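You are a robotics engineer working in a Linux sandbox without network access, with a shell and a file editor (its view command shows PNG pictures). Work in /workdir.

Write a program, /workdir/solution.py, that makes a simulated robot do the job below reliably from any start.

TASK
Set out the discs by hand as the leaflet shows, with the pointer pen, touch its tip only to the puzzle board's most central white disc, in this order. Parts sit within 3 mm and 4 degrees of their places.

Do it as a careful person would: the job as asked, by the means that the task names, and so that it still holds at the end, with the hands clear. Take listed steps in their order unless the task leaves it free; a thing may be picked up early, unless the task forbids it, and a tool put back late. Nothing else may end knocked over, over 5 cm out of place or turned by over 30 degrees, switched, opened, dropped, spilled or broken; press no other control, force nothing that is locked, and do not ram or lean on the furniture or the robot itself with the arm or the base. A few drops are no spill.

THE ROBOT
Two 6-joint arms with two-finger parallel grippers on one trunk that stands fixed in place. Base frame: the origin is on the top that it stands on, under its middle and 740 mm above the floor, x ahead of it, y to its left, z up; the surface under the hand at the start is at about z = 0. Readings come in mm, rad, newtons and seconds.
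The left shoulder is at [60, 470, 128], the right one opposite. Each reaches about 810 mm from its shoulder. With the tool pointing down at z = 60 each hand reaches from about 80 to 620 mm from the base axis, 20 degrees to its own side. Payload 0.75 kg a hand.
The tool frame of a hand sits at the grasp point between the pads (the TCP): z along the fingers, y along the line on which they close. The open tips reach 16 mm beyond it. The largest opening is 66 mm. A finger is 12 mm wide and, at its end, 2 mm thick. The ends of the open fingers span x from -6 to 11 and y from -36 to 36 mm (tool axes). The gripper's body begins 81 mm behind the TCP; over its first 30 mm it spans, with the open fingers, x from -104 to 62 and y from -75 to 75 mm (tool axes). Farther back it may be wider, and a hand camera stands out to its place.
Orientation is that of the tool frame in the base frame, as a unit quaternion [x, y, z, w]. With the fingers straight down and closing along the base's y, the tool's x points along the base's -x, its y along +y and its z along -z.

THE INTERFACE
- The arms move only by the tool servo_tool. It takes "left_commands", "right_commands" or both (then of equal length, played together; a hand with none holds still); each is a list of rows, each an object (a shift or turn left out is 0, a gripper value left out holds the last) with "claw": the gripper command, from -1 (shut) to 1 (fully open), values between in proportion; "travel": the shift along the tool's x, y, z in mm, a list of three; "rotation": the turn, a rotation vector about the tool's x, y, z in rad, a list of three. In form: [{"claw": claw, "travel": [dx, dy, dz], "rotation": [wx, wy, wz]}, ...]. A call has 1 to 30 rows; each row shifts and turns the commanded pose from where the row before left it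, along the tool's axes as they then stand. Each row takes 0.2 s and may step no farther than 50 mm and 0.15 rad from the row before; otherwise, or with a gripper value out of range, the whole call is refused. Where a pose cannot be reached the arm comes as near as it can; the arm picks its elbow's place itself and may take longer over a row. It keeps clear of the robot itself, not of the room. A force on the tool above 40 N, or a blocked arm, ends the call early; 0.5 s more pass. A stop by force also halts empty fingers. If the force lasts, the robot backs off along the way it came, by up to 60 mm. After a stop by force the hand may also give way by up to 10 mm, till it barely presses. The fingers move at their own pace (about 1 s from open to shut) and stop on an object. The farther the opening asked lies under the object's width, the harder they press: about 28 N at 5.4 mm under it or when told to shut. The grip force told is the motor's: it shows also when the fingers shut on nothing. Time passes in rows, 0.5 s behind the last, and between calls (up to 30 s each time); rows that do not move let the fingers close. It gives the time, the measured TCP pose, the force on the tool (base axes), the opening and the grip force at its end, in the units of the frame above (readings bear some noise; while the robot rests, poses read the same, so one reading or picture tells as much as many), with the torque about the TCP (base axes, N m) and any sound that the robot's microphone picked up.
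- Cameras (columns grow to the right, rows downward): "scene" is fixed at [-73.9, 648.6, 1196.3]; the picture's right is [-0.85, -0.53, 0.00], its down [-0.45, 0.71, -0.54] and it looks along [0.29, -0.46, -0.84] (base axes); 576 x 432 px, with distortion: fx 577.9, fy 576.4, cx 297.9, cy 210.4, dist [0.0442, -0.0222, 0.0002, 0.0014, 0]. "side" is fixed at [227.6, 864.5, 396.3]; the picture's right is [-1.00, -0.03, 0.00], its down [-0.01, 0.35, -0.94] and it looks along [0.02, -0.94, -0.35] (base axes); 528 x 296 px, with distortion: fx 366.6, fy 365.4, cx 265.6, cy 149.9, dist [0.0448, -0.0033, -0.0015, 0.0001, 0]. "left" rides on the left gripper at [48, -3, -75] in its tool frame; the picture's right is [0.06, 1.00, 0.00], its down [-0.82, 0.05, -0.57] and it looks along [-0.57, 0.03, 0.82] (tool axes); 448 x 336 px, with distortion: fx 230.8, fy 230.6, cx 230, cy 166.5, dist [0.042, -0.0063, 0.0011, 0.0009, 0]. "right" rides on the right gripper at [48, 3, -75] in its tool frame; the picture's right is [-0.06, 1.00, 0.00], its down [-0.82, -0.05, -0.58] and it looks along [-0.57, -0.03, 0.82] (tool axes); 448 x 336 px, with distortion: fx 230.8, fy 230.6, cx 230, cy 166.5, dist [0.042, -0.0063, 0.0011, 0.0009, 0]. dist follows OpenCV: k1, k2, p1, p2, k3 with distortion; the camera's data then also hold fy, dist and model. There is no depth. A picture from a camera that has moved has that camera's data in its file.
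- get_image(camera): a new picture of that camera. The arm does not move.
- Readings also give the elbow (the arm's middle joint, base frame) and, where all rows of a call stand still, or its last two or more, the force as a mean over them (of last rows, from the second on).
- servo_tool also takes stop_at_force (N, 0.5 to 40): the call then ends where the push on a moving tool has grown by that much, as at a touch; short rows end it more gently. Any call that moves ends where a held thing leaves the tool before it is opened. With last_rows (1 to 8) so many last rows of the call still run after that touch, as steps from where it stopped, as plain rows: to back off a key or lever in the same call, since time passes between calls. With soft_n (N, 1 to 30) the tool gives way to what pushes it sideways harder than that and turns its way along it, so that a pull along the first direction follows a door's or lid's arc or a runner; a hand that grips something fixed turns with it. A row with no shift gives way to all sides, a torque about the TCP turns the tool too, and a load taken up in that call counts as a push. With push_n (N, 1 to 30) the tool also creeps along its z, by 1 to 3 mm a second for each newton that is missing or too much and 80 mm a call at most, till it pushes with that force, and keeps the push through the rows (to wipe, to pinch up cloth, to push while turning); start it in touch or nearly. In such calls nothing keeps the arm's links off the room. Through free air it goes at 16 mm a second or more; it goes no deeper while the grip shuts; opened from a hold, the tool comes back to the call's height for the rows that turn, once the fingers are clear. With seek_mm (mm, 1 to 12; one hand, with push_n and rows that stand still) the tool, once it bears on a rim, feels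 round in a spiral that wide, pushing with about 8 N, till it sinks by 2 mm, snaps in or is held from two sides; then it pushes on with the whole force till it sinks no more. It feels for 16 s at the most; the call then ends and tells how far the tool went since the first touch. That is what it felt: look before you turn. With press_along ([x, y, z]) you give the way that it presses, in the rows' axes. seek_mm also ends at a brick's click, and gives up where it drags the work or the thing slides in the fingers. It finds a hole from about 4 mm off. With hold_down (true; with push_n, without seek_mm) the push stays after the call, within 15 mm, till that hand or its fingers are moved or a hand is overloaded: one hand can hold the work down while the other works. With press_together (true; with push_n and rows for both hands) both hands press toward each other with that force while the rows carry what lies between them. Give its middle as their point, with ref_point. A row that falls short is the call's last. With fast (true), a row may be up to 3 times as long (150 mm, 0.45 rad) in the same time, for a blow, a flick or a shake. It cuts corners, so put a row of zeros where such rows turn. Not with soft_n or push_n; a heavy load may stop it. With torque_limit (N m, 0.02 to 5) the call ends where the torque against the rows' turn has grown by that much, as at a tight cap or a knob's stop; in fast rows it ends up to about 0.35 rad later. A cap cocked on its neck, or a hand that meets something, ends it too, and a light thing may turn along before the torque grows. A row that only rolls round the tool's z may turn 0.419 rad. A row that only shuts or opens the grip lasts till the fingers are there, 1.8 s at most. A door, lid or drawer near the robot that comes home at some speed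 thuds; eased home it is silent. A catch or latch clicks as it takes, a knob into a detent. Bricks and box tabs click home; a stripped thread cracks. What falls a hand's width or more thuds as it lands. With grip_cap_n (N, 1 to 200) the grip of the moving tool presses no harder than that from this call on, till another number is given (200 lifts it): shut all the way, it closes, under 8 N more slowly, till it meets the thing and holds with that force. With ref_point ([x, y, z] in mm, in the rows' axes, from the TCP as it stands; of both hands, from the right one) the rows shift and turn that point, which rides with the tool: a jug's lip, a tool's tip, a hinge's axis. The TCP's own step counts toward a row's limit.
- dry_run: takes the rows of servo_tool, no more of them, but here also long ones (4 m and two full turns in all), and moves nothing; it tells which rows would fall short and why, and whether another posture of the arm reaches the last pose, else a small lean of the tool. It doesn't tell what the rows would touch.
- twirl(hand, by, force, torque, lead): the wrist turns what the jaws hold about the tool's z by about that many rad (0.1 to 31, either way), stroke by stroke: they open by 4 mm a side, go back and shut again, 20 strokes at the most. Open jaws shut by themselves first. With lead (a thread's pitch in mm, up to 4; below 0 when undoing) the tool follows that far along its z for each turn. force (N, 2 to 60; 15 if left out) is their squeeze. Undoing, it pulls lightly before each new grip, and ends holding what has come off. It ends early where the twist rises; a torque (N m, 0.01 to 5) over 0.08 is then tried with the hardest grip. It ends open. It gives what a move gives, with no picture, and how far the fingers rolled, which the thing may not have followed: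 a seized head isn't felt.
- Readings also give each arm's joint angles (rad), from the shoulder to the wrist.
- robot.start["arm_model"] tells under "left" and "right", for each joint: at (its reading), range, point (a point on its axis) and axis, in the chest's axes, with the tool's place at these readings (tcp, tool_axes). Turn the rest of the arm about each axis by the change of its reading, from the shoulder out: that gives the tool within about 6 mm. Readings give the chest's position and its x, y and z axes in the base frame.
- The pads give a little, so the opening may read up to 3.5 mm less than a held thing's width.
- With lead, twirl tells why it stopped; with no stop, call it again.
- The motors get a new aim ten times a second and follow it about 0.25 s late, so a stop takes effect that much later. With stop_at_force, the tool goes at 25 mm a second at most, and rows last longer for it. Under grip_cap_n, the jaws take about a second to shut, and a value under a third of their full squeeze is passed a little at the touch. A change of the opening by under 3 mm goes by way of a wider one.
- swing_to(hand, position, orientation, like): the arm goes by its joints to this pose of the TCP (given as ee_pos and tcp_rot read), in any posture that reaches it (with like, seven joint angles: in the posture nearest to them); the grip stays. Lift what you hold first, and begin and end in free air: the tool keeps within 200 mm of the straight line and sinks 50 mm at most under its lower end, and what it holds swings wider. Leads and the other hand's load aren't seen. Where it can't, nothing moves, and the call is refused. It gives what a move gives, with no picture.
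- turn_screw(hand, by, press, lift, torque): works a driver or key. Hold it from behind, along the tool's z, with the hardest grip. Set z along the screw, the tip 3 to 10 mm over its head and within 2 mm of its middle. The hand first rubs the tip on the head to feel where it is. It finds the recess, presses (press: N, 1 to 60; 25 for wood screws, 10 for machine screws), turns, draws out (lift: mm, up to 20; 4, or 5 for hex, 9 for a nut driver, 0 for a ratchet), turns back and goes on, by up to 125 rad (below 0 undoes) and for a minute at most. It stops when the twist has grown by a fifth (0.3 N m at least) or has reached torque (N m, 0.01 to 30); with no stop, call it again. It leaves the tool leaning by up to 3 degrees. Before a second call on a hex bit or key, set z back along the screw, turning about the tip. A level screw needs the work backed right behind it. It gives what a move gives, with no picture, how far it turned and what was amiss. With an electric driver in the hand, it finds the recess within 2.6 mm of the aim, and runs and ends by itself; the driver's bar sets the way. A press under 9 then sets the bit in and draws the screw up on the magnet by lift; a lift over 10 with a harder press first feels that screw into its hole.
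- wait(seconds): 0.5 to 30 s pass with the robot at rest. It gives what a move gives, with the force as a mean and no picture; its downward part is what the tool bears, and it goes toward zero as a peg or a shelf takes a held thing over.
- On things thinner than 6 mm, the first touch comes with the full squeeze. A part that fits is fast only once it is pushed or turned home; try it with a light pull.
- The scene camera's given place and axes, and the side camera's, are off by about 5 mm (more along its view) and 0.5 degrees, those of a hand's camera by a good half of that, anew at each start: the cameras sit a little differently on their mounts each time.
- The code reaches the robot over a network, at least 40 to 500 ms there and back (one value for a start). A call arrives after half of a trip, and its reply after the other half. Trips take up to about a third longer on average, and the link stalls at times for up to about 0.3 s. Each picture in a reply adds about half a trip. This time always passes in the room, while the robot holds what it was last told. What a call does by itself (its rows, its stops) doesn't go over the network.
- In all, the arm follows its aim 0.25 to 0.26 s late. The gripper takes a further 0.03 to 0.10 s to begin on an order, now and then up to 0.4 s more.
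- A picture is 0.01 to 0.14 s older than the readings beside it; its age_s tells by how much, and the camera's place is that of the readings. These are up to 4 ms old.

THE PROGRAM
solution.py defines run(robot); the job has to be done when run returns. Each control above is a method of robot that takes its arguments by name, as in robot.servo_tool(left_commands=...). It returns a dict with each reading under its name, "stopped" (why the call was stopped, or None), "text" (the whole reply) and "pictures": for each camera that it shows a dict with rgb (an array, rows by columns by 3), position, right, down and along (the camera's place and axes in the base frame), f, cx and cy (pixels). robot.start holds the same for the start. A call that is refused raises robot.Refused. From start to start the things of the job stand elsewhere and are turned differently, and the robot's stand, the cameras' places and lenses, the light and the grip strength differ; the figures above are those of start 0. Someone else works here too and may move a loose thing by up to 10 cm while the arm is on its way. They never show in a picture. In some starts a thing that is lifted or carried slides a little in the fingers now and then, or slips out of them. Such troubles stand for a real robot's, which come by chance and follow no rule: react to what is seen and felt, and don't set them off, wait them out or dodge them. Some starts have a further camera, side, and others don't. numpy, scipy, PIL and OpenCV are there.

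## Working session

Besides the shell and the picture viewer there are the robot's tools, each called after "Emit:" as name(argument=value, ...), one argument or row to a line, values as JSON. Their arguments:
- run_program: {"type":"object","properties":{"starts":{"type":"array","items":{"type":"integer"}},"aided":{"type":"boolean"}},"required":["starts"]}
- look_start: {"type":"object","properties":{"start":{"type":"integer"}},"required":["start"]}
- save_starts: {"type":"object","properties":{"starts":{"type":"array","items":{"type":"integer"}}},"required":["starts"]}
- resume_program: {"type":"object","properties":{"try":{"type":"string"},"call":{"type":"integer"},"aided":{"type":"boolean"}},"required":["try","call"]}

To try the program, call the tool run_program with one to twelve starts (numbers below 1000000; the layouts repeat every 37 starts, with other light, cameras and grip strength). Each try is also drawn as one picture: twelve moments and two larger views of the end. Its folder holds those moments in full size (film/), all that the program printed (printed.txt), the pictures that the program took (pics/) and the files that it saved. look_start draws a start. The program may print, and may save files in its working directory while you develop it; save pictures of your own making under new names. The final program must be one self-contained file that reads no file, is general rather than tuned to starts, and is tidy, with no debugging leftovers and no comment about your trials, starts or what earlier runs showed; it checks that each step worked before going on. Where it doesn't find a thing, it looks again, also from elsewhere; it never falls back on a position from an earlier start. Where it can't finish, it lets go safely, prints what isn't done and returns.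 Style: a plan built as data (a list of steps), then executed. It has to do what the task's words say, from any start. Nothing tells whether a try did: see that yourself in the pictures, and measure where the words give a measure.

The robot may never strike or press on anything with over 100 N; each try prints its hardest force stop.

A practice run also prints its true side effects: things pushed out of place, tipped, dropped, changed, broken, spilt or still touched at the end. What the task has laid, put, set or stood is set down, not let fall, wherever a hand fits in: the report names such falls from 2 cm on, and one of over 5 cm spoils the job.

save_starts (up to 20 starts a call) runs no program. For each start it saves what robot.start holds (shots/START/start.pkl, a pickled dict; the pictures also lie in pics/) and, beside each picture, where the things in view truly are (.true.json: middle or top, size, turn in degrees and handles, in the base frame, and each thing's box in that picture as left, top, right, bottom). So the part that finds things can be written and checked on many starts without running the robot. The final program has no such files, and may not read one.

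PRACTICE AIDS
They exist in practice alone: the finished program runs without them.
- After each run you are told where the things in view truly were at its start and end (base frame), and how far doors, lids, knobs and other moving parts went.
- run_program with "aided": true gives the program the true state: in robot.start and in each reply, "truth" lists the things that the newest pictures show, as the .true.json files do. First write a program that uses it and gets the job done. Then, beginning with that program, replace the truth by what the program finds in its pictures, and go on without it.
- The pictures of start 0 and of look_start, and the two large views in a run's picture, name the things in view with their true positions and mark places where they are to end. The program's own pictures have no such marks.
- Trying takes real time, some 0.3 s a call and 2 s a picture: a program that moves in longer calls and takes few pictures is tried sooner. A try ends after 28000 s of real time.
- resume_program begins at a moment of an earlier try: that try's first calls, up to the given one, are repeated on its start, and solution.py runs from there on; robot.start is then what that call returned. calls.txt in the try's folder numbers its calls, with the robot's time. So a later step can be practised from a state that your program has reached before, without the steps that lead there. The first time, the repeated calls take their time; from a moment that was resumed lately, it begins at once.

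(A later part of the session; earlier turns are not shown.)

```bash
cd /workdir && ls && cat build.sh && wc -l src/* && cat src/a_base.py
```

```text
build.sh
pics
runs
shots
solution.py
src
start0
tmp
#!/bin/bash
cd /workdir
if [ "$1" = final ]; then cat src/[a-x]_*.py > solution.py; else cat src/[a-z]_*.py > solution.py; fi
cat src/[a-x]_*.py > tmp/lib.py
python3 -c "import ast;ast.parse(open('solution.py').read())" && wc -l solution.py
  363 src/a_base.py
  129 src/b_disc.py
   71 src/c_leaf.py
   35 src/d_kin.py
  255 src/e_arm.py
  278 src/f_job.py
   56 src/z_debug.py
 1187 total
"""Sets out a Reversi puzzle from its leaflet, then points at the most central white disc.

Lengths are in mm and angles in rad; poses are 4x4 matrices in the base frame. The board's grid
serves as the target that calibrates both arms and their cameras.
"""

import itertools
from collections import Counter, namedtuple
from copy import copy
from functools import partial

import cv2
import numpy as np
from numpy.linalg import inv, norm
from scipy import ndimage
from scipy.optimize import least_squares, linear_sum_assignment
from scipy.spatial.transform import Rotation

# The board's frame lies in the middle of its top, with the red stripe toward -y.
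CELLS, PITCH = 6, 54.0
FIELD_HALF, BOARD_HALF, BOARD_TOP, POCKET_DEPTH = CELLS * PITCH / 2, 180.0, 18.0, 5.0
ALL_CELLS = list(itertools.product(range(CELLS), repeat=2))
DISC_RADIUS, DISC_HEIGHT = 20.0, 13.0
BLOCK_HALF, BLOCK_TOP, HOLE_FLOOR = np.array([30.0, 30.0, 29.0]), 58.0, 6.0
PEN_HALF = np.array([6.0, 6.0, 70.0])

FULL_OPENING = 66.0
FINGERTIPS = (3.2, 0.0, 16.5)
UP = np.array([0.0, 0.0, 1.0])
DEG = np.pi / 180


class Trouble(Exception):
    """A step did not work."""


# ---------------------------------------------------------------- geometry

def shift(*offset):
    matrix = np.eye(4)
    matrix[:3, 3] = offset
    return matrix


def turn(axis, angle):
    i, j = {"x": (1, 2), "y": (2, 0), "z": (0, 1)}[axis]
    matrix = np.eye(4)
    matrix[i, i] = matrix[j, j] = np.cos(angle)
    matrix[j, i], matrix[i, j] = np.sin(angle), -np.sin(angle)
    return matrix


def twist(vector):
    """The pose made of a shift and a rotation vector."""
    matrix = shift(*vector[:3])
    matrix[:3, :3] = cv2.Rodrigues(np.array(vector[3:], float))[0]
    return matrix


def untwist(matrix):
    return np.r_[matrix[:3, 3], Rotation.from_matrix(matrix[:3, :3]).as_rotvec()]


def apply(matrix, points):
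    return np.asarray(points, float) @ matrix[:3, :3].T + matrix[:3, 3]


def wrap(angle, period=2 * np.pi):
    return (angle + period / 2) % period - period / 2


def bearing(vector):
    return np.arctan2(vector[1], vector[0])


def toward(angle):
    """The level unit vector (or vectors) with this bearing."""
    return np.stack([np.cos(angle), np.sin(angle), np.zeros_like(angle)], -1)


def ring(count):
    return toward(np.arange(count) * 2 * np.pi / count)


def lattice(*axes):
    """All points with the given coordinates, indexed in the order of the axes."""
    return np.stack(np.meshgrid(*axes, indexing="ij"), -1).astype(float)


def patch(centre, half, step):
    """A level square of points."""
    line = np.arange(-half, half + step / 2, step)
    return lattice(line, line, [0])[:, :, 0] + centre


def peak(scores):
    return np.unravel_index(np.nanargmax(scores), scores.shape)


def cell_point(cell):
    """The middle of a (column, row) cell in the board's frame."""
    middle = (CELLS - 1) / 2
    return np.array([cell[0] - middle, middle - cell[1], 0.0]) * PITCH


def cell_name(cell):
    return f"{chr(ord('a') + cell[0])}{cell[1] + 1}"


# ---------------------------------------------------------------- pictures

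class View:
    """A picture, the pose of its camera, and the pixels that the fingers leave free."""

    def __init__(self, picture):
        self.rgb = cv2.GaussianBlur(np.asarray(picture["rgb"], np.float32), (0, 0), 0.6)
        self.focal = np.array([picture["f"], picture.get("fy", picture["f"])], float)
        self.middle = np.array([picture["cx"], picture["cy"]], float)
        self.dist = np.array(picture.get("dist", np.zeros(5)), float)
        axes = np.array([picture[name] for name in ("right", "down", "along")]).T
        self.camera = shift(*picture["position"])
        self.camera[:3, :3] = Rotation.from_matrix(axes).as_matrix()
        self.free = np.ones(self.rgb.shape[:2], bool)

    def distort(self, flat):
        k1, k2, p1, p2, k3 = self.dist
        x, y = flat[..., 0], flat[..., 1]
        rr = x * x + y * y
        gain = 1 + rr * (k1 + rr * (k2 + rr * k3))
        return np.stack([x * gain + 2 * p1 * x * y + p2 * (rr + 2 * x * x),
                         y * gain + 2 * p2 * x * y + p1 * (rr + 2 * y * y)], -1)

    def pixels(self, points, camera=None):
        local = apply(inv(self.camera if camera is None else camera), points)
        flat = np.clip(local[..., :2] / np.maximum(local[..., 2:], 1e-3), -1.6, 1.6)
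        return self.distort(flat) * self.focal + self.middle

    def rays(self, pixels):
        """Lines of sight in the camera's frame."""
        seen = (np.asarray(pixels, float) - self.middle) / self.focal
        flat = seen.copy()
        for _ in range(5):
            flat += seen - self.distort(flat)
        return np.concatenate([flat, np.ones_like(flat[..., :1])], -1)

    def sample(self, image, pixels):
        """Values of a one-channel image; NaN outside the picture and behind the fingers."""
        image = np.where(self.free, image, np.nan).astype(np.float32)
        return ndimage.map_coordinates(image, [pixels[..., 1], pixels[..., 0]], order=1, cval=np.nan)

    def colours(self, pixels):
        return np.stack([self.sample(self.rgb[..., k], pixels) for k in range(3)], -1)


def is_green(rgb):
    red, green, blue = np.moveaxis(rgb, -1, 0)
    return (green - red > 0.25 * green + 4) & (green > 0.9 * blue)


def is_pale(rgb):
    return (rgb[..., 0] > 70) & (rgb[..., 0] > 0.85 * rgb[..., 1])


def redness(rgb):
    return np.nan_to_num((rgb[..., 0] + rgb[..., 2] - 2 * rgb[..., 1]) / (rgb.sum(-1) + 40))


def find_edges(view, image, pixels, normals, span, gamma=2.2):
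    """Where the image rises most along each normal, and by what ratio (as a logarithm)."""
    steps = np.arange(-span - 3, span + 3.1, 0.25)
    profile = view.sample(image, pixels[:, None] + steps[None, :, None] * normals[:, None])
    level, steps = np.log(profile + 12), steps[6:-6]
    ratio = np.nan_to_num(level[:, 12:] - level[:, :-12]) * (np.abs(steps + 0.5) < span + 0.6)
    best = ratio.argmax(1)
    light = profile ** gamma
    slope = np.nan_to_num(light[:, 8:-4] - light[:, 4:-8]) * (np.abs(steps - steps[best, None] - 0.5) < 2.6)
    weight = np.clip(slope - 0.5 * slope.max(1, keepdims=True), 0, None) + 1e-9
    offset = (weight * steps).sum(1) / weight.sum(1)
    seen = np.isfinite(profile[:, len(profile[0]) // 2]) & (np.abs(steps[best] + 0.5) < span + 0.4)
    return pixels + offset[:, None] * normals, ratio.max(1) * seen


def unit(vectors):
    return vectors / np.maximum(norm(vectors, axis=-1, keepdims=True), 1e-9)


# ---------------------------------------------------------------- seeing the fingers

def finger_edge(sign, opening, outer, back):
    """Points on a finger's outline as its camera sees it, so far back from the fingertips."""
    back = np.asarray(back, float)
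    across = opening / 2 + (0.8 + 0.548 * back) * outer
    return np.stack([(5.1 + 0.17 * back) * (1 if outer else -1), sign * across, -back], -1)


def fit_camera_mount(views, mount):
    """Corrects the camera's pose on the hand by the outline of the open fingers."""
    view = copy(views[0])
    view.free = True
    image = np.mean([each.rgb.max(2) for each in views], 0)
    points, normals = [], []
    for sign in (-1, 1):
        end = np.linspace((3, sign * FULL_OPENING / 2, 0), (-3, sign * FULL_OPENING / 2, 0), 10)
        for line in (finger_edge(sign, FULL_OPENING, True, np.linspace(22, 3, 20)), end,
                     finger_edge(sign, FULL_OPENING, False, np.linspace(2, 25, 20))):
            first, last = view.pixels(line[[0, -1]], mount)
            along = unit(last - first)
            points.extend(line)
            normals.extend([sign * np.array([-along[1], along[0]])] * len(line))
    points, normals = np.array(points), np.array(normals)

    guesses = lattice(np.arange(-9, 9.1, 0.6), np.arange(-9, 9.1, 0.6), np.arange(-10, 11, 2.5)).reshape(-1, 3)
    pixels = view.pixels(apply(inv(mount), points) - guesses[:, None], np.eye(4))
    level = np.log(image + 15)
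    contrast = view.sample(level, pixels + 2.5 * normals) - view.sample(level, pixels - 2.5 * normals)
    change = np.r_[guesses[np.nansum(np.clip(contrast, -1, 1), 1).argmax()], 0, 0, 0]
    for span in (4, 3):
        found, ratio = find_edges(view, image, view.pixels(points, mount @ twist(change)), normals, span)

        def misfit(vector):
            gaps = ((view.pixels(points, mount @ twist(vector)) - found) * normals).sum(1)
            return np.r_[gaps[ratio > 0.15], vector[3:] * (300, 300, 30)]

        fit = least_squares(misfit, change, loss="soft_l1", f_scale=0.3, x_scale="jac")
        change = fit.x
    if (np.abs(fit.fun) < 0.7).sum() < 0.6 * len(points):
        return None
    return mount @ twist(change)


def mask_fingers(view, mount, opening):
    height, width = view.free.shape
    hidden = np.zeros((height, width), np.uint8)
    for sign in (-1, 1):
        outline = view.pixels(np.r_[finger_edge(sign, opening, True, [32, 0]),
                                    finger_edge(sign, opening, False, [0, 40, 70])], mount)
        side = width / 2 + sign * width
        outline = np.r_[outline, [[side, 2 * height], [side, outline[0, 1]]]]
        cv2.fillPoly(hidden, [outline.round().astype(np.int32)], 1)
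    view.free = cv2.dilate(hidden, np.ones((7, 7), np.uint8)) == 0


# ---------------------------------------------------------------- seeing the board

def stripe_side(views, field):
    """The quarter turns of the field's frame that bring its -y side to the red stripe."""
    strip = lattice(np.arange(-45, 46, 5), np.arange(-190, -153, 3), [0])[:, :, 0]
    sides = [apply(field @ turn("z", k * np.pi / 2), strip) for k in range(4)]
    return np.argmax([sum(redness(view.colours(view.pixels(side))).max(1).mean() for view in views) for side in sides])


def spot_board(views):
    """A rough pose of the green field, up to quarter turns, or None."""
    step = 4.0
    ground = patch((330, 0, BOARD_TOP), 440, step)
    green = np.any([is_green(view.colours(view.pixels(ground))) for view in views], 0)
    green = cv2.morphologyEx(green.astype(np.float32), cv2.MORPH_CLOSE, np.ones((3, 3)))
    best = (0.35 * (2 * FIELD_HALF / step) ** 2, None)
    for yaw in np.arange(-45, 45, 1.5) * DEG:
        reach = np.abs(apply(turn("z", -yaw), patch((0, 0, 0), 280, step))).max(-1)
        kernel = np.where(reach < FIELD_HALF, 1.0, -1.0 * (reach < FIELD_HALF + 35))
        score = cv2.filter2D(green, -1, kernel, borderType=cv2.BORDER_CONSTANT)
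        if score.max() > best[0]:
            best = (score.max(), shift(*ground[peak(score)]) @ turn("z", yaw))
    return best[1]


def field_mismatch(view, camera, offsets):
    """The area that contradicts the board's outline, for each offset of the camera over it."""
    ground = patch((0, 0, 0), 300, 6).reshape(-1, 3)
    colours = view.colours(view.pixels(ground, camera))
    reach = np.abs(ground + np.asarray(offsets)[:, None]).max(-1)
    astray = (reach > FIELD_HALF + 4) & (reach < FIELD_HALF + PITCH) & is_green(colours)
    bare = (reach < FIELD_HALF - 4) & (reach > FIELD_HALF - PITCH / 2) & is_pale(colours)
    return 36.0 * (astray | bare).sum(1)


def lock_on_pockets(view, camera, leeway):
    """Corrects a camera's pose over the board until the pockets fall into their lattice."""
    ground = patch((0, 0, 0), 240, 4)
    colours = view.colours(view.pixels(ground, camera))
    green = ndimage.binary_erosion(is_green(colours)) & (norm(ground - camera[:3, 3], axis=-1) < 2 * camera[2, 3])
    if green.sum() < 400:
        return None
    level = np.where(green, np.log(np.nan_to_num(colours[..., 1]) + 10), 0)
    level -= ndimage.gaussian_filter(level, 6) / (ndimage.gaussian_filter(green * 1.0, 6) + 1e-6)
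    every = 1 + green.sum() // 2000
    weights, sights = np.clip(level[green], -0.25, 0.25)[::every], (ground[green] - camera[:3, 3])[::every]
    angles = np.arange(-leeway, leeway + 0.1, 2.0) * DEG
    heights = camera[2, 3] + np.arange(-12, 13, 6)
    best = (0.0,)
    for vector in itertools.product([0], [0], [0], angles, angles, np.arange(-8, 8.1, 2) * DEG):
        swing = twist(vector)
        rays = apply(swing, sights)
        spots = camera[:2, 3] + heights[:, None, None] * rays[:, :2] / -rays[:, 2:]
        phase = (spots * (2 * np.pi / PITCH)).astype(np.float32)
        waves = weights @ np.cos(phase) + 1j * (weights @ np.sin(phase))
        scores = np.abs(waves).prod(1)
        if scores.max() > best[0]:
            best = (scores.max(), swing, heights[scores.argmax()], waves[scores.argmax()])
    _, swing, height, wave = best
    locked = swing @ camera
    locked[:3, 3] = np.r_[camera[:2, 3] - np.angle(wave) * PITCH / (2 * np.pi), height]
    offsets = patch((0, 0, 0), 2 * PITCH, PITCH).reshape(-1, 3)
    cost = field_mismatch(view, locked, offsets) + 5 * norm(locked[:3, 3] + offsets - camera[:3, 3], axis=1)
    return shift(*offsets[cost.argmin()]) @ locked


def fit_grid(view, camera):
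    """The camera's exact pose in the board's frame from the grid lines, or None."""
    closed = cv2.morphologyEx(view.rgb, cv2.MORPH_CLOSE, cv2.getStructuringElement(cv2.MORPH_ELLIPSE, (9, 9)))
    field = ndimage.binary_erosion(is_green(cv2.GaussianBlur(closed, (0, 0), 1.0)), iterations=2)
    darkness = (closed[..., 1] - view.rgb[..., 1]) / (closed[..., 1] + 10) * field
    middles = lattice(np.arange(1, CELLS) * PITCH - FIELD_HALF,
                      np.arange(PITCH / 4 - FIELD_HALF, FIELD_HALF, PITCH / 2), [0]).reshape(-1, 3)
    across = np.repeat(np.eye(3)[:2], len(middles), 0)
    middles, along = np.r_[middles, middles[:, [1, 0, 2]]], across[:, [1, 0, 2]]
    pieces = middles[:, None] + np.linspace(-10, 10, 11)[:, None] * along[:, None]
    for span in (5.5, 4.5, 3.0, 2.5):
        steps = np.arange(-span, span + 0.01, 0.25)
        points = pieces[:, None] + steps[:, None, None] * across[:, None, None]
        dark = np.nan_to_num(view.sample(darkness, view.pixels(points, camera)))
        profile = np.minimum(dark, 1.5 * np.quantile(dark, 0.25, axis=2, keepdims=True)).mean(2)
        best, top = profile.argmax(1), profile.max(1, keepdims=True)
        weight = np.clip(profile - top / 2, 0, None) * (np.abs(steps - steps[best, None]) < 2.1) + 1e-9
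        good = (top[:, 0] > 0.05) & (best > 0) & (best < len(steps) - 1)
        if good.sum() < 14:
            return None
        found = (middles + ((weight * steps).sum(1) / weight.sum(1))[:, None] * across)[good]
        local, pixels = apply(inv(camera), found), view.pixels(found, camera)
        sideways = view.pixels(found + across[good], camera) - pixels
        lengthways = unit(view.pixels(found + along[good], camera) - pixels)
        scale = np.abs(sideways[:, 0] * lengthways[:, 1] - sideways[:, 1] * lengthways[:, 0])

        def misfit(vector):
            moved = camera @ twist(vector)
            rays = local @ moved[:3, :3].T
            spots = moved[:3, 3] - rays * (moved[2, 3] / rays[:, 2:])
            return ((spots - middles[good]) * across[good]).sum(1) * scale

        fit = least_squares(misfit, np.zeros(6), loss="cauchy", f_scale=span / 6, x_scale=[1] * 3 + [0.005] * 3)
        camera = camera @ twist(fit.x)
    agreeing = np.flatnonzero(good)[np.abs(fit.fun) < 0.5]
    lines = [{middles[k, axis] for k in agreeing if across[k, axis]} for axis in (0, 1)]
    if len(agreeing) < max(14, 0.75 * good.sum()) or min(map(len, lines)) < 2:
        return None
    return camera


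def see_board(view, board, leeway=None):
    """The board's pose as this view shows it, near the expected one, or None.

    With a leeway (the camera's unknown tilt in degrees), it may lie up to two cells away.
    """
    camera = inv(board) @ view.camera
    if leeway is not None:
        camera = lock_on_pockets(view, camera, leeway)
    if camera is not None:
        camera = fit_grid(view, camera)
    if camera is None or field_mismatch(view, camera, [(0, 0, 0)])[0] > 2500:
        return None
    return view.camera @ inv(camera)
```

```bash
cd /workdir && cat src/b_disc.py src/c_leaf.py src/d_kin.py
```

```text
# ---------------------------------------------------------------- seeing the loose things

class Disc:
    """A loose disc: its upper colour, and the pose of its middle with z toward that colour."""

    def __init__(self, colour, pose):
        self.colour, self.pose, self.at = colour, pose, pose[:3, 3]


def disc_outline(radius, eye):
    """Points and tangents of the outline of a disc's upper half, anticlockwise for the eye."""
    radial = ring(48)
    side_shows = (radial @ eye > radius)[:, None]
    return radial * radius + np.where(side_shows, 0, UP * DISC_HEIGHT / 2), np.cross(UP, radial)


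def box_outline(half, eye):
    """Points and tangents of a box's outline, anticlockwise for the eye."""
    faces = np.r_[np.eye(3), -np.eye(3)]
    front = faces @ eye > np.abs(faces) @ half
    points, tangents = [], []
    for shown, hidden in itertools.product(faces[front], faces[~front]):
        along = np.cross(shown, hidden)
        if along.any():
            count = int(5 + norm(along * half) / 6)
            points.extend((shown + hidden + np.linspace(-0.8, 0.8, count)[:, None] * along) * half)
            tangents.extend([along] * count)
    return np.array(points), np.array(tangents)


def warmth(rgb):
    """High on the pen's block, middling on the table and in its shadows, low on the pen."""
    return np.clip(15 + 300 * (rgb[..., 0] - rgb[..., 1]) / (rgb[..., 0] + 120), 0, None)


# A shape shows in one channel, which rises (1) or falls (-1) outward across its outline.
# The shaded, rounded rim makes a white disc look a little smaller than it is.
Shape = namedtuple("Shape", "outline channel outward gamma")
DISCS = {"white": Shape(partial(disc_outline, DISC_RADIUS - 0.3), lambda rgb: rgb.min(-1), -1, 1.0),
         "black": Shape(partial(disc_outline, DISC_RADIUS), lambda rgb: rgb.max(-1), 1, 2.2)}
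BLOCK = Shape(partial(box_outline, BLOCK_HALF), warmth, -1, 1.0)
PEN = Shape(partial(box_outline, PEN_HALF), warmth, 1, 1.0)


def soften(gaps, scale):
    """Residuals under which outliers count little."""
    return np.sign(gaps) * scale * np.sqrt(np.log1p((gaps / scale) ** 2))


def fit_shape(views, shape, guess, spread, spans=(5.0, 2.5, 1.2)):
    """Fits a thing's pose to its outline; gives it with the share of the outline that agrees.

    The spread tells how far the guess may be off: three shifts and three turns in its own frame.
    """
    images = [shape.channel(view.rgb) for view in views]
    change = np.zeros(6)
    for span in spans:
        pose, edges, shown = guess @ twist(change * spread), [], 0
        for view, image in zip(views, images):
            points, tangents = shape.outline(apply(inv(pose), view.camera[:3, 3]))
            pixels = view.pixels(apply(pose, points))
            along = unit(view.pixels(apply(pose, points + tangents)) - pixels)
            normals = np.c_[-along[:, 1], along[:, 0]]
            reach = max(2, round(span * view.focal[0] / norm(view.camera[:3, 3] - pose[:3, 3])))
            found, ratio = find_edges(view, image, pixels, shape.outward * normals, reach, shape.gamma)
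            edges.append((view, points[ratio > 0.1], found[ratio > 0.1], normals[ratio > 0.1]))
            shown += np.isfinite(view.sample(image, pixels + 2 * normals)).sum()

        def misfit(vector):
            moved = guess @ twist(vector * spread)
            gaps = [((view.pixels(apply(moved, points)) - found) * normals).sum(1)
                    for view, points, found, normals in edges]
            return np.r_[soften(np.concatenate(gaps), 0.3 * span), vector]

        fit = least_squares(misfit, change, ftol=1e-4)
        change = fit.x
    agreeing = (np.abs(fit.fun[:-6]) < soften(1.0, 0.3 * spans[-1])).sum()
    return guess @ twist(change * spread), agreeing / max(shown, 26)


def shows(view, point, radius):
    """Whether a view shows most of a level circle, and steeply enough to measure it."""
    rim = view.sample(view.rgb[..., 0], view.pixels(point + ring(12) * radius))
    return np.isfinite(rim).mean() > 0.7 and unit(view.camera[:3, 3] - point)[2] > np.cos(50 * DEG)


def spot_discs(view):
    """Rough discs for the round, untinted blobs of a disc's size."""
    step = 2.5
    ground = patch((*view.camera[:2, 3], DISC_HEIGHT), 1.1 * view.camera[2, 3], step)
    colours = view.colours(view.pixels(ground))
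    tinted = ndimage.uniform_filter(1.0 * (np.ptp(colours, axis=-1) > 0.3 * colours.max(-1) + 8), 9)
    for colour, least in (("white", 0.1), ("black", 0.25)):
        level = -DISCS[colour].outward * np.log(DISCS[colour].channel(colours) + 12)
        level = np.pad(level, 14, constant_values=np.nan)

        def around(radius):
            moves = (-ring(24)[:, :2] * radius / step).round().astype(int)
            return np.array([np.roll(level, move, (0, 1))[14:-14, 14:-14] for move in moves])

        inside = np.sort(np.nan_to_num(np.minimum(around(14), around(6)), nan=-9), 0)[4]
        contrast = inside - np.fmin(around(25), around(29))
        score = np.sort(np.nan_to_num(contrast, nan=-1), 0)[8] * (tinted < 0.4)
        labels, count = ndimage.label(score > least)
        for blob in (labels == label for label in range(1, count + 1)):
            if blob.sum() >= 4:
                yield Disc(colour, shift(*np.average(ground[blob], 0, score[blob])[:2], DISC_HEIGHT / 2))


def spot_block(views):
    """A rough pose of the pen's block, up to quarter turns."""
    step = 3.0
    ground = lattice(np.arange(-60, 700, step), np.arange(-620, 620, step), [0])[:, :, 0]
    evidence = np.zeros(ground.shape[:2], np.float32)
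    for view in views:
        image = warmth(view.rgb)
        top, foot = (view.sample(image, view.pixels(ground + UP * height)) for height in (BLOCK_TOP, 5))
        table = max(np.quantile(image[view.free], 0.8), 25)
        evidence += np.nan_to_num(np.clip(np.minimum(top, foot) / table - 1.05, 0, 0.2))
    best = (-np.inf, None)
    for yaw in np.arange(-45, 45, 5) * DEG:
        reach = np.abs(apply(turn("z", -yaw), patch((0, 0, 0), 60, step))).max(-1) / BLOCK_HALF[0]
        inside, outside = (reach > 0.4) & (reach < 1), (reach >= 1) & (reach < 1.4)
        score = cv2.filter2D(evidence, -1, inside / inside.sum() - outside / outside.sum())
        if score.max() > best[0]:
            best = (score.max(), shift(*ground[peak(score)][:2], BLOCK_HALF[2]) @ turn("z", yaw))
    return best[1]

# ---------------------------------------------------------------- reading the leaflet

DIAGRAM_CORNERS = np.array([(-1, 1), (1, 1), (1, -1), (-1, -1)])
# The sheet's frame lies in the middle of its foot, with y up the sheet; the plan view is square.
SHEET_SLOPE, SHEET_WIDTH, SHEET_LENGTH = 60 * DEG, 420.0, 305.0
PLAN_VIEW_CORNERS = np.c_[DIAGRAM_CORNERS * 52 + (101, 70), np.zeros(4)]


def find_diagrams(view):
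    """The corners of the dark four-sided board pictures that lie wholly on paper."""
    red = view.rgb[..., 0]
    paper = cv2.morphologyEx(red, cv2.MORPH_CLOSE, np.ones((151, 151), np.uint8))
    dark = cv2.morphologyEx(np.uint8(red < 0.5 * paper), cv2.MORPH_OPEN, np.ones((5, 5), np.uint8))
    for contour in cv2.findContours(dark * view.free, cv2.RETR_LIST, cv2.CHAIN_APPROX_NONE)[0]:
        area = cv2.contourArea(contour)
        rough = cv2.approxPolyDP(cv2.convexHull(contour), 0.035 * cv2.arcLength(contour, True), True)[:, 0]
        if not 1800 < area < 25000 or len(rough) != 4 or area < 0.9 * cv2.contourArea(rough):
            continue
        sides = []
        for first, last in zip(rough, np.roll(rough, -1, 0)):
            along = unit(last - first)
            normals = np.tile([along[1], -along[0]], (20, 1))
            found, ratio = find_edges(view, red, np.linspace(first, last, 26)[3:-3], normals, 4)
            if (ratio > 0.4).sum() >= 16:
                flat = view.rays(found[ratio > 0.4])[:, :2] * view.focal
                dx, dy, x, y = cv2.fitLine(flat.astype(np.float32), cv2.DIST_L1, 0, 0.01, 0.01).ravel()
                sides.append(np.cross([x, y, 1], [dx, dy, 0]) * np.r_[view.focal, 1])
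        if len(sides) == 4:
            corners = np.cross(np.roll(sides, 1, 0), sides)
            yield corners / corners[:, 2:]


def read_diagram(view, corners):
    """The discs that a board picture shows, with its corners in the order of DIAGRAM_CORNERS."""
    def reader(rays):
        mapping = cv2.getPerspectiveTransform(np.float32(DIAGRAM_CORNERS * BOARD_HALF), np.float32(rays[:, :2]))

        def colours_at(points):
            flat = (points + UP) @ mapping.T
            return view.colours(view.distort(flat[..., :2] / flat[..., 2:]) * view.focal + view.middle)
        return colours_at

    edge = lattice(np.arange(-45, 46, 5), np.arange(-176, -163, 2), [0])[:, :, 0]
    stripes = [redness(reader(corners)(apply(turn("z", k * np.pi / 2), edge))).max(1).mean() for k in range(4)]
    if np.diff(np.sort(stripes))[-1] < 0.08:
        return None
    corners = np.roll(corners, np.argmax(stripes), 0)
    samples = np.array([cell_point(cell) for cell in ALL_CELLS])[:, None] + np.r_[ring(6) * 3, ring(12) * 8]
    cells = np.median(reader(corners)(samples), 1)
    empty = np.median(cells, 0)
    if not is_green(empty):
        return None
    greenness = (cells[:, 1] - cells[:, 0]) / (empty[1] - empty[0])
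    pattern = [(cell, "white" if rgb[0] > 1.3 * empty[1] else "black")
               for cell, rgb, green in zip(ALL_CELLS, cells, greenness) if green < 0.5 or rgb[0] > 1.3 * empty[1]]
    return tuple(pattern), corners



def fit_sheet(view, corners):
    """The sheet's pose if these corners are those of its plan view, else None."""
    def pose(vector):
        return shift(*vector[:2], 0) @ turn("z", vector[2]) @ turn("x", SHEET_SLOPE)

    def misfit(vector):
        return (view.pixels(apply(pose(vector), PLAN_VIEW_CORNERS)) - view.pixels(corners, np.eye(4))).ravel()

    guess = np.r_[apply(view.camera, 350 * corners.mean(0))[:2], -np.pi / 2]
    fit = least_squares(misfit, guess, x_scale=[1, 1, 0.01])
    return pose(fit.x) if np.abs(fit.fun).max() < 2 else None

# ---------------------------------------------------------------- the arms

class Linkage:
    """An arm's kinematics: waist, shoulder, elbow (0 when straight) and a spherical wrist."""

    def __init__(self, model, chest):
        shoulder, elbow, wrist = (np.array(model["point"][k]) for k in (1, 3, 5))
        self.shoulder = shoulder + chest
        self.upper, self.fore, self.hand = norm(elbow - shoulder), norm(wrist - elbow), norm(model["tcp"] - wrist)
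        crook = model["at"][3] - np.arccos(unit(elbow - shoulder) @ unit(wrist - elbow))
        self.limits = np.delete(model["range"], 2, 0) + np.array([0, crook, -crook, 0, 0, 0])[:, None]
        self.limits[[2, 4], 0] = 0.2

    def frames(self, joints):
        """The poses of the elbow, the wrist and the fingertips."""
        elbow = shift(*self.shoulder) @ turn("z", joints[0]) @ turn("y", joints[1]) @ shift(0, 0, self.upper)
        wrist = elbow @ turn("y", joints[2]) @ shift(0, 0, self.fore)
        tool = wrist @ turn("z", joints[3]) @ turn("y", joints[4]) @ turn("z", joints[5]) @ shift(0, 0, self.hand)
        return elbow, wrist, tool @ shift(*FINGERTIPS)

    def joints(self, tips):
        """The elbow-up joint angles for a pose of the fingertips; stretched if it is too far."""
        wrist = apply(tips, -np.array(FINGERTIPS) - (0, 0, self.hand)) - self.shoulder
        bend = (wrist @ wrist - self.upper ** 2 - self.fore ** 2) / (2 * self.upper * self.fore)
        waist, elbow = bearing(wrist), np.arccos(np.clip(bend, -1, 1))
        shoulder = (np.arctan2(norm(wrist[:2]), wrist[2])
                    - np.arctan2(self.fore * np.sin(elbow), self.upper + self.fore * np.cos(elbow)))
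        rest = (turn("z", waist) @ turn("y", shoulder + elbow)).T @ tips
        return np.array([waist, shoulder, elbow, np.arctan2(rest[1, 2], rest[0, 2]),
                         np.arccos(np.clip(rest[2, 2], -1, 1)), np.arctan2(rest[2, 1], -rest[2, 0])])

    def margin(self, joints):
        return min((joints - self.limits[:, 0]).min(), (self.limits[:, 1] - joints).min())
```

```bash
cd /workdir && cat src/e_arm.py
```

```text
def hand_pose(point, heading, lean=0.0):
    """Fingers down with the camera facing the heading; a lean brings the camera over the tips."""
    return shift(*point) @ turn("z", heading) @ turn("y", np.pi + lean)


def raised(pose, height):
    return shift(0, 0, height) @ pose


class Arm:
    """One arm. Its poses are those of the fingertips, corrected by the calibration."""

    # Likely errors of the six joints, of the hand on the wrist and of the arm's foot.
    ERRORS = np.r_[[4 * DEG] * 6, [1.0] * 3, [0.4 * DEG] * 3, 12, 12, 3, 0.3 * DEG, 0.3 * DEG, 1.5 * DEG]
    # Friction holds each moving joint at least this far behind its command.
    DRAG = np.array([4, 9, 8, 4, 3, 0]) / 1000

    def __init__(self, robot, name):
        self.robot, self.name, self.reply = robot, name, robot.start
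        self.linkage = Linkage(robot.start["arm_model"][name], robot.start["chest position"])
        self.side = np.sign(self.linkage.shoulder[1])
        self.offsets, self.flange, self.foot = np.zeros(6), np.eye(4), np.eye(4)
        self.command, self.goal, self.trim = self.reading(), self.reading(), np.zeros(3)
        self.wanted, self.sense = self.linkage.joints(self.command), np.zeros(6)
        self.mount = self.told_mount = inv(self.reading()) @ View(robot.start["pictures"][name]).camera

    @property
    def opening(self):
        return self.reply[f"{self.name}_opening"]

    @property
    def shoulder(self):
        return apply(self.foot, self.linkage.shoulder)

    @property
    def pose(self):
        return self.corrected(self.linkage.joints(self.reading()))

    def reading(self):
        tool = shift(*self.reply[f"{self.name}_ee_pos"])
        tool[:3, :3] = Rotation.from_quat(self.reply[f"{self.name}_tcp_rot"]).as_matrix()
        return tool @ shift(*FINGERTIPS)

    def corrected(self, joints):
        return self.foot @ self.linkage.frames(joints + self.offsets)[2] @ self.flange

    def joints(self, pose):
        return self.linkage.joints(inv(self.foot) @ pose @ inv(self.flange)) - self.offsets

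    def margin(self, pose):
        return self.linkage.margin(self.joints(pose))

    def distance(self, point):
        return norm((point - self.shoulder)[:2])

    def stance(self, pose):
        """A pose as (bearing, distance, height, roll, lean, bank) about the shoulder."""
        outward = bearing(pose[:3, 3] - self.shoulder)
        angles = Rotation.from_matrix((turn("z", -outward) @ pose @ turn("y", np.pi))[:3, :3]).as_euler("ZYX")
        return np.r_[outward, self.distance(pose[:3, 3]), pose[2, 3], angles]

    def pose_at(self, outward, distance, height, roll=0.0, lean=0.0, bank=0.0):
        point = self.shoulder * (1, 1, 0) + toward(outward) * distance + UP * height
        return hand_pose(point, outward + roll, lean) @ turn("x", -bank)

    def within_reach(self, pose):
        """The pose, drawn in toward the shoulder as far as needed."""
        stance = self.stance(pose)
        while stance[1] > 300 and self.joints(self.pose_at(*stance))[2] < 0.45:
            stance[1] -= 10
        return self.pose_at(*stance)

    def between(self, start, end, stride=25.0):
        """Poses one row apart that lead round the shoulder from one pose to another."""
        first, last = self.stance(start), self.stance(end)
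        change = last - first
        length = norm(change[:3] * (max(first[1], last[1]), 1, 1))
        angle = abs(change[0] + change[3]) + norm(change[4:])
        count = int(max(length / stride, angle / 0.13)) + 1
        return [self.pose_at(*stance) for stance in np.linspace(first, last, count + 1)[1:]]

    def follow(self, poses, opening=None, **options):
        """Moves through the poses, one row each; the opening holds from the first row on."""
        claw = {} if opening is None else {"claw": float(np.clip(2 * opening / FULL_OPENING - 1, -1, 1))}
        rows = []
        for pose in poses:
            wanted = self.joints(shift(*self.trim) @ pose)
            self.wanted, self.sense = wanted, np.clip(self.sense + (wanted - self.wanted) / 0.001, -1, 1)
            aim = self.linkage.frames(wanted + self.sense * self.DRAG)[2]
            parts = np.inf
            while parts > 1:
                step = untwist(shift(*FINGERTIPS) @ inv(self.command) @ aim @ inv(shift(*FINGERTIPS)))
                parts = int(max(norm(step[:3]) / 48, norm(step[3:]) / 0.145)) + 1
                step /= parts
                rows.append({"travel": step[:3].tolist(), "rotation": step[3:].tolist(), **claw})
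                self.command = self.command @ inv(shift(*FINGERTIPS)) @ twist(step) @ shift(*FINGERTIPS)
            self.goal = pose
        for first in range(0, len(rows), 30):
            self.reply = self.robot.servo_tool(**{f"{self.name}_commands": rows[first:first + 30]}, **options)
            if self.reply["stopped"]:
                self.command, self.goal, self.trim = self.reading(), self.pose, np.zeros(3)
                raise Trouble(f"the {self.name} arm was stopped: {self.reply['stopped']}")

    def move(self, pose, opening=None, stride=25.0):
        self.follow(self.between(self.goal, pose, stride), opening)

    def descend(self, pose, heights, tolerance):
        """Comes down over a pose in stages, trimming away the joints' lag after each.

        The lag changes with the direction of travel, so a miss is mended by coming down anew.
        """
        for _ in range(3):
            for height in heights:
                sinking = self.goal[2, 3] > pose[2, 3] + height
                self.move(raised(pose, height), stride=5)
                lag = (self.goal - self.pose)[:3, 3]
                self.trim = np.clip(self.trim + 0.8 * lag * sinking, -15, 15)
            note('d', lag)
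            if norm(lag[:2]) < tolerance:
                return
        if norm(lag[:2]) > 3 * tolerance:
            raise Trouble(f"the {self.name} hand does not come to its place")

    def set_opening(self, opening, **options):
        self.follow([self.goal] * 2, opening, **options)

    def look(self):
        self.reply = self.robot.wait(seconds=0.5)
        view = View(self.robot.get_image(camera=self.name)["pictures"][self.name])
        view.joints = self.linkage.joints(view.camera @ inv(self.told_mount))
        self.locate(view)
        return view

    def locate(self, view):
        view.hand = self.corrected(view.joints)
        view.camera = view.hand @ self.mount
        mask_fingers(view, self.mount, self.opening)

    def calibrate(self, views, board):
        """Fits the camera's mount and the arm's errors to views of the board between open fingers."""
        mount = fit_camera_mount(views, self.told_mount)
        if mount is None:
            raise Trouble(f"the {self.name} camera does not show its fingers")
        self.mount, sightings = mount, []
        for view in views:
            self.locate(view)
            seen = see_board(view, board, leeway=8)
            if seen is not None:
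                sightings.append((view.joints, board @ inv(seen) @ view.hand))
        if len(sightings) < 5:
            raise Trouble(f"the {self.name} camera does not show the board's grid")

        def misses(vector):
            errors = vector * self.ERRORS
            self.offsets, self.flange = errors[:6], twist(errors[6:12])
            self.foot = board @ twist(errors[12:]) @ inv(board)
            return np.array([untwist(inv(self.corrected(joints)) @ hand) for joints, hand in sightings])

        noise = np.repeat([0.3, 0.07 * DEG], 3)
        fit = least_squares(lambda vector: np.r_[(misses(vector) / noise).ravel(), vector],
                            np.zeros(len(self.ERRORS)), loss="soft_l1", f_scale=2, ftol=1e-4)
        agreeing = (norm(misses(fit.x)[:, :3], axis=1) < 1.2).sum() >= max(5, len(sightings) - 1)
        misses(fit.x * agreeing)
        self.goal = self.corrected(self.linkage.joints(self.command))
        if not agreeing:
            raise Trouble(f"the {self.name} camera's views of the board disagree")
        for view in views:
            self.locate(view)


# ---------------------------------------------------------------- keeping clear

class Solid(namedtuple("Solid", "pose half rounding")):
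    """A box whose outline is widened by the rounding; with no width it is a cylinder."""

    @classmethod
    def post(cls, point, radius, top):
        return cls(shift(point[0], point[1], 0), (0, 0, top), radius)


def hand_balls(opening):
    """Balls (x, y, z, radius) that fill the hand, from the fingers to the wrist."""
    balls = [(48, 0, -97, 20), (-75, 0, -125, 34), (-45, 0, -150, 28), (0, 0, -145, 45), (0, 0, -200, 45)]
    for sign in (-1, 1):
        balls += [(0, sign * 20, -118, 25), (0, sign * 55, -118, 25)]
        for back in (5, 11, 20, 32, 48, 66, 85):
            radius = 5 + 0.17 * back
            balls.append((0, sign * (opening / 2 + min(0.8 + 0.548 * back, 30) - 0.9 * radius), -back, radius))
    return np.array(balls)


class Space:
    """The room among some solids, for an arm whose hand and load are given as balls."""

    ROOM = 9.0

    def __init__(self, arm, balls, solids):
        self.arm, self.balls = arm, balls
        self.frames = np.array([inv(solid.pose) for solid in solids])
        self.halves = np.array([solid.half for solid in solids], float)[:, None]
        self.roundings = np.array([solid.rounding for solid in solids], float)[:, None]

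    def gap(self, pose):
        """The arm's least distance from the solids; below zero where it cannot take the pose."""
        arm, joints = self.arm, self.arm.joints(pose)
        if arm.linkage.margin(joints) < 0.05:
            return -np.inf
        elbow, wrist, _ = (arm.foot @ frame for frame in arm.linkage.frames(joints + arm.offsets))
        centres = np.r_[apply(pose, self.balls[:, :3]), np.linspace(elbow[:3, 3], wrist[:3, 3], 8)]
        local = centres @ self.frames[:, :3, :3].transpose(0, 2, 1) + self.frames[:, None, :3, 3]
        beyond = np.maximum(np.abs(local) - self.halves, 0)
        gaps = np.hypot(np.maximum(norm(beyond[..., :2], axis=-1) - self.roundings, 0), beyond[..., 2])
        return (gaps - np.r_[self.balls[:, 3], [30] * 8]).min()

    def strain(self, poses, lift):
        """How cramped, stretched and twisted the arm is at these poses and so far above them."""
        poses = poses + [raised(pose, lift) for pose in poses]
        gap = min(map(self.gap, poses))
        if gap < -1:
            return np.inf
        joints = np.array([self.arm.joints(pose) for pose in poses])
        margin = min(map(self.arm.linkage.margin, joints))
        return ((max(14 - gap, 0) / 4) ** 2 + 30 * max(0.25 - margin, 0) ** 2 + 20 * max(0.9 - joints[:, 2].min(), 0) ** 2
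                + 0.3 * np.abs(joints[:, [3, 5]]).max(0).sum())

    def route(self, start, end, stay_low):
        """Poses on a short clear way, bent round or over the solids where they are in it."""
        arm = self.arm
        room = min(self.ROOM, self.gap(start) - 1, self.gap(end) - 1)
        first, last = arm.stance(start), arm.stance(end)

        def via(share, swing, stretch, rise):
            stance = first + share * (last - first)
            return stance + (swing / stance[1], stretch, rise, 0, 0, 0)

        def effort(stances):
            stances = np.array([first, *stances, last])
            steps = np.diff(toward(stances[:, 0]) * stances[:, 1:2] + UP * stances[:, 2:3], axis=0)
            return norm(steps, axis=1).sum() + 10 * len(steps) + 3 * stay_low * np.abs(steps[:, 2]).sum()

        stretches, rises = np.arange(-280, 161, 40), (0, 30, 80, 150, 200)
        detours = [[]] + [[via(*each)] for each in itertools.product((0, 0.25, 0.5, 0.75, 1), (-80, 0, 80), stretches, rises)]
        detours += [[via(early, 0, reach - via(early, 0, 0, 0)[1], rise), via(late, 0, reach - via(late, 0, 0, 0)[1], rise)]
                    for early, late in ((0, 1),) for reach in range(200, 561, 40) for rise in rises]
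        detours += [[via(early, 0, 0, rise), via(late, 0, 0, rise)]
                    for early, late in ((0, 1), (0, 0.6), (0.4, 1)) for rise in rises]
        for stances in sorted(detours, key=effort):
            corners = [start, *(arm.pose_at(*stance) for stance in stances), end]
            if all(self.gap(corner) > room for corner in corners[1:]):
                poses = [pose for leg in zip(corners, corners[1:]) for pose in arm.between(*leg)]
                if all(self.gap(pose) > room for pose in poses):
                    return poses
        raise Trouble(f"the {arm.name} arm has no clear way")
```

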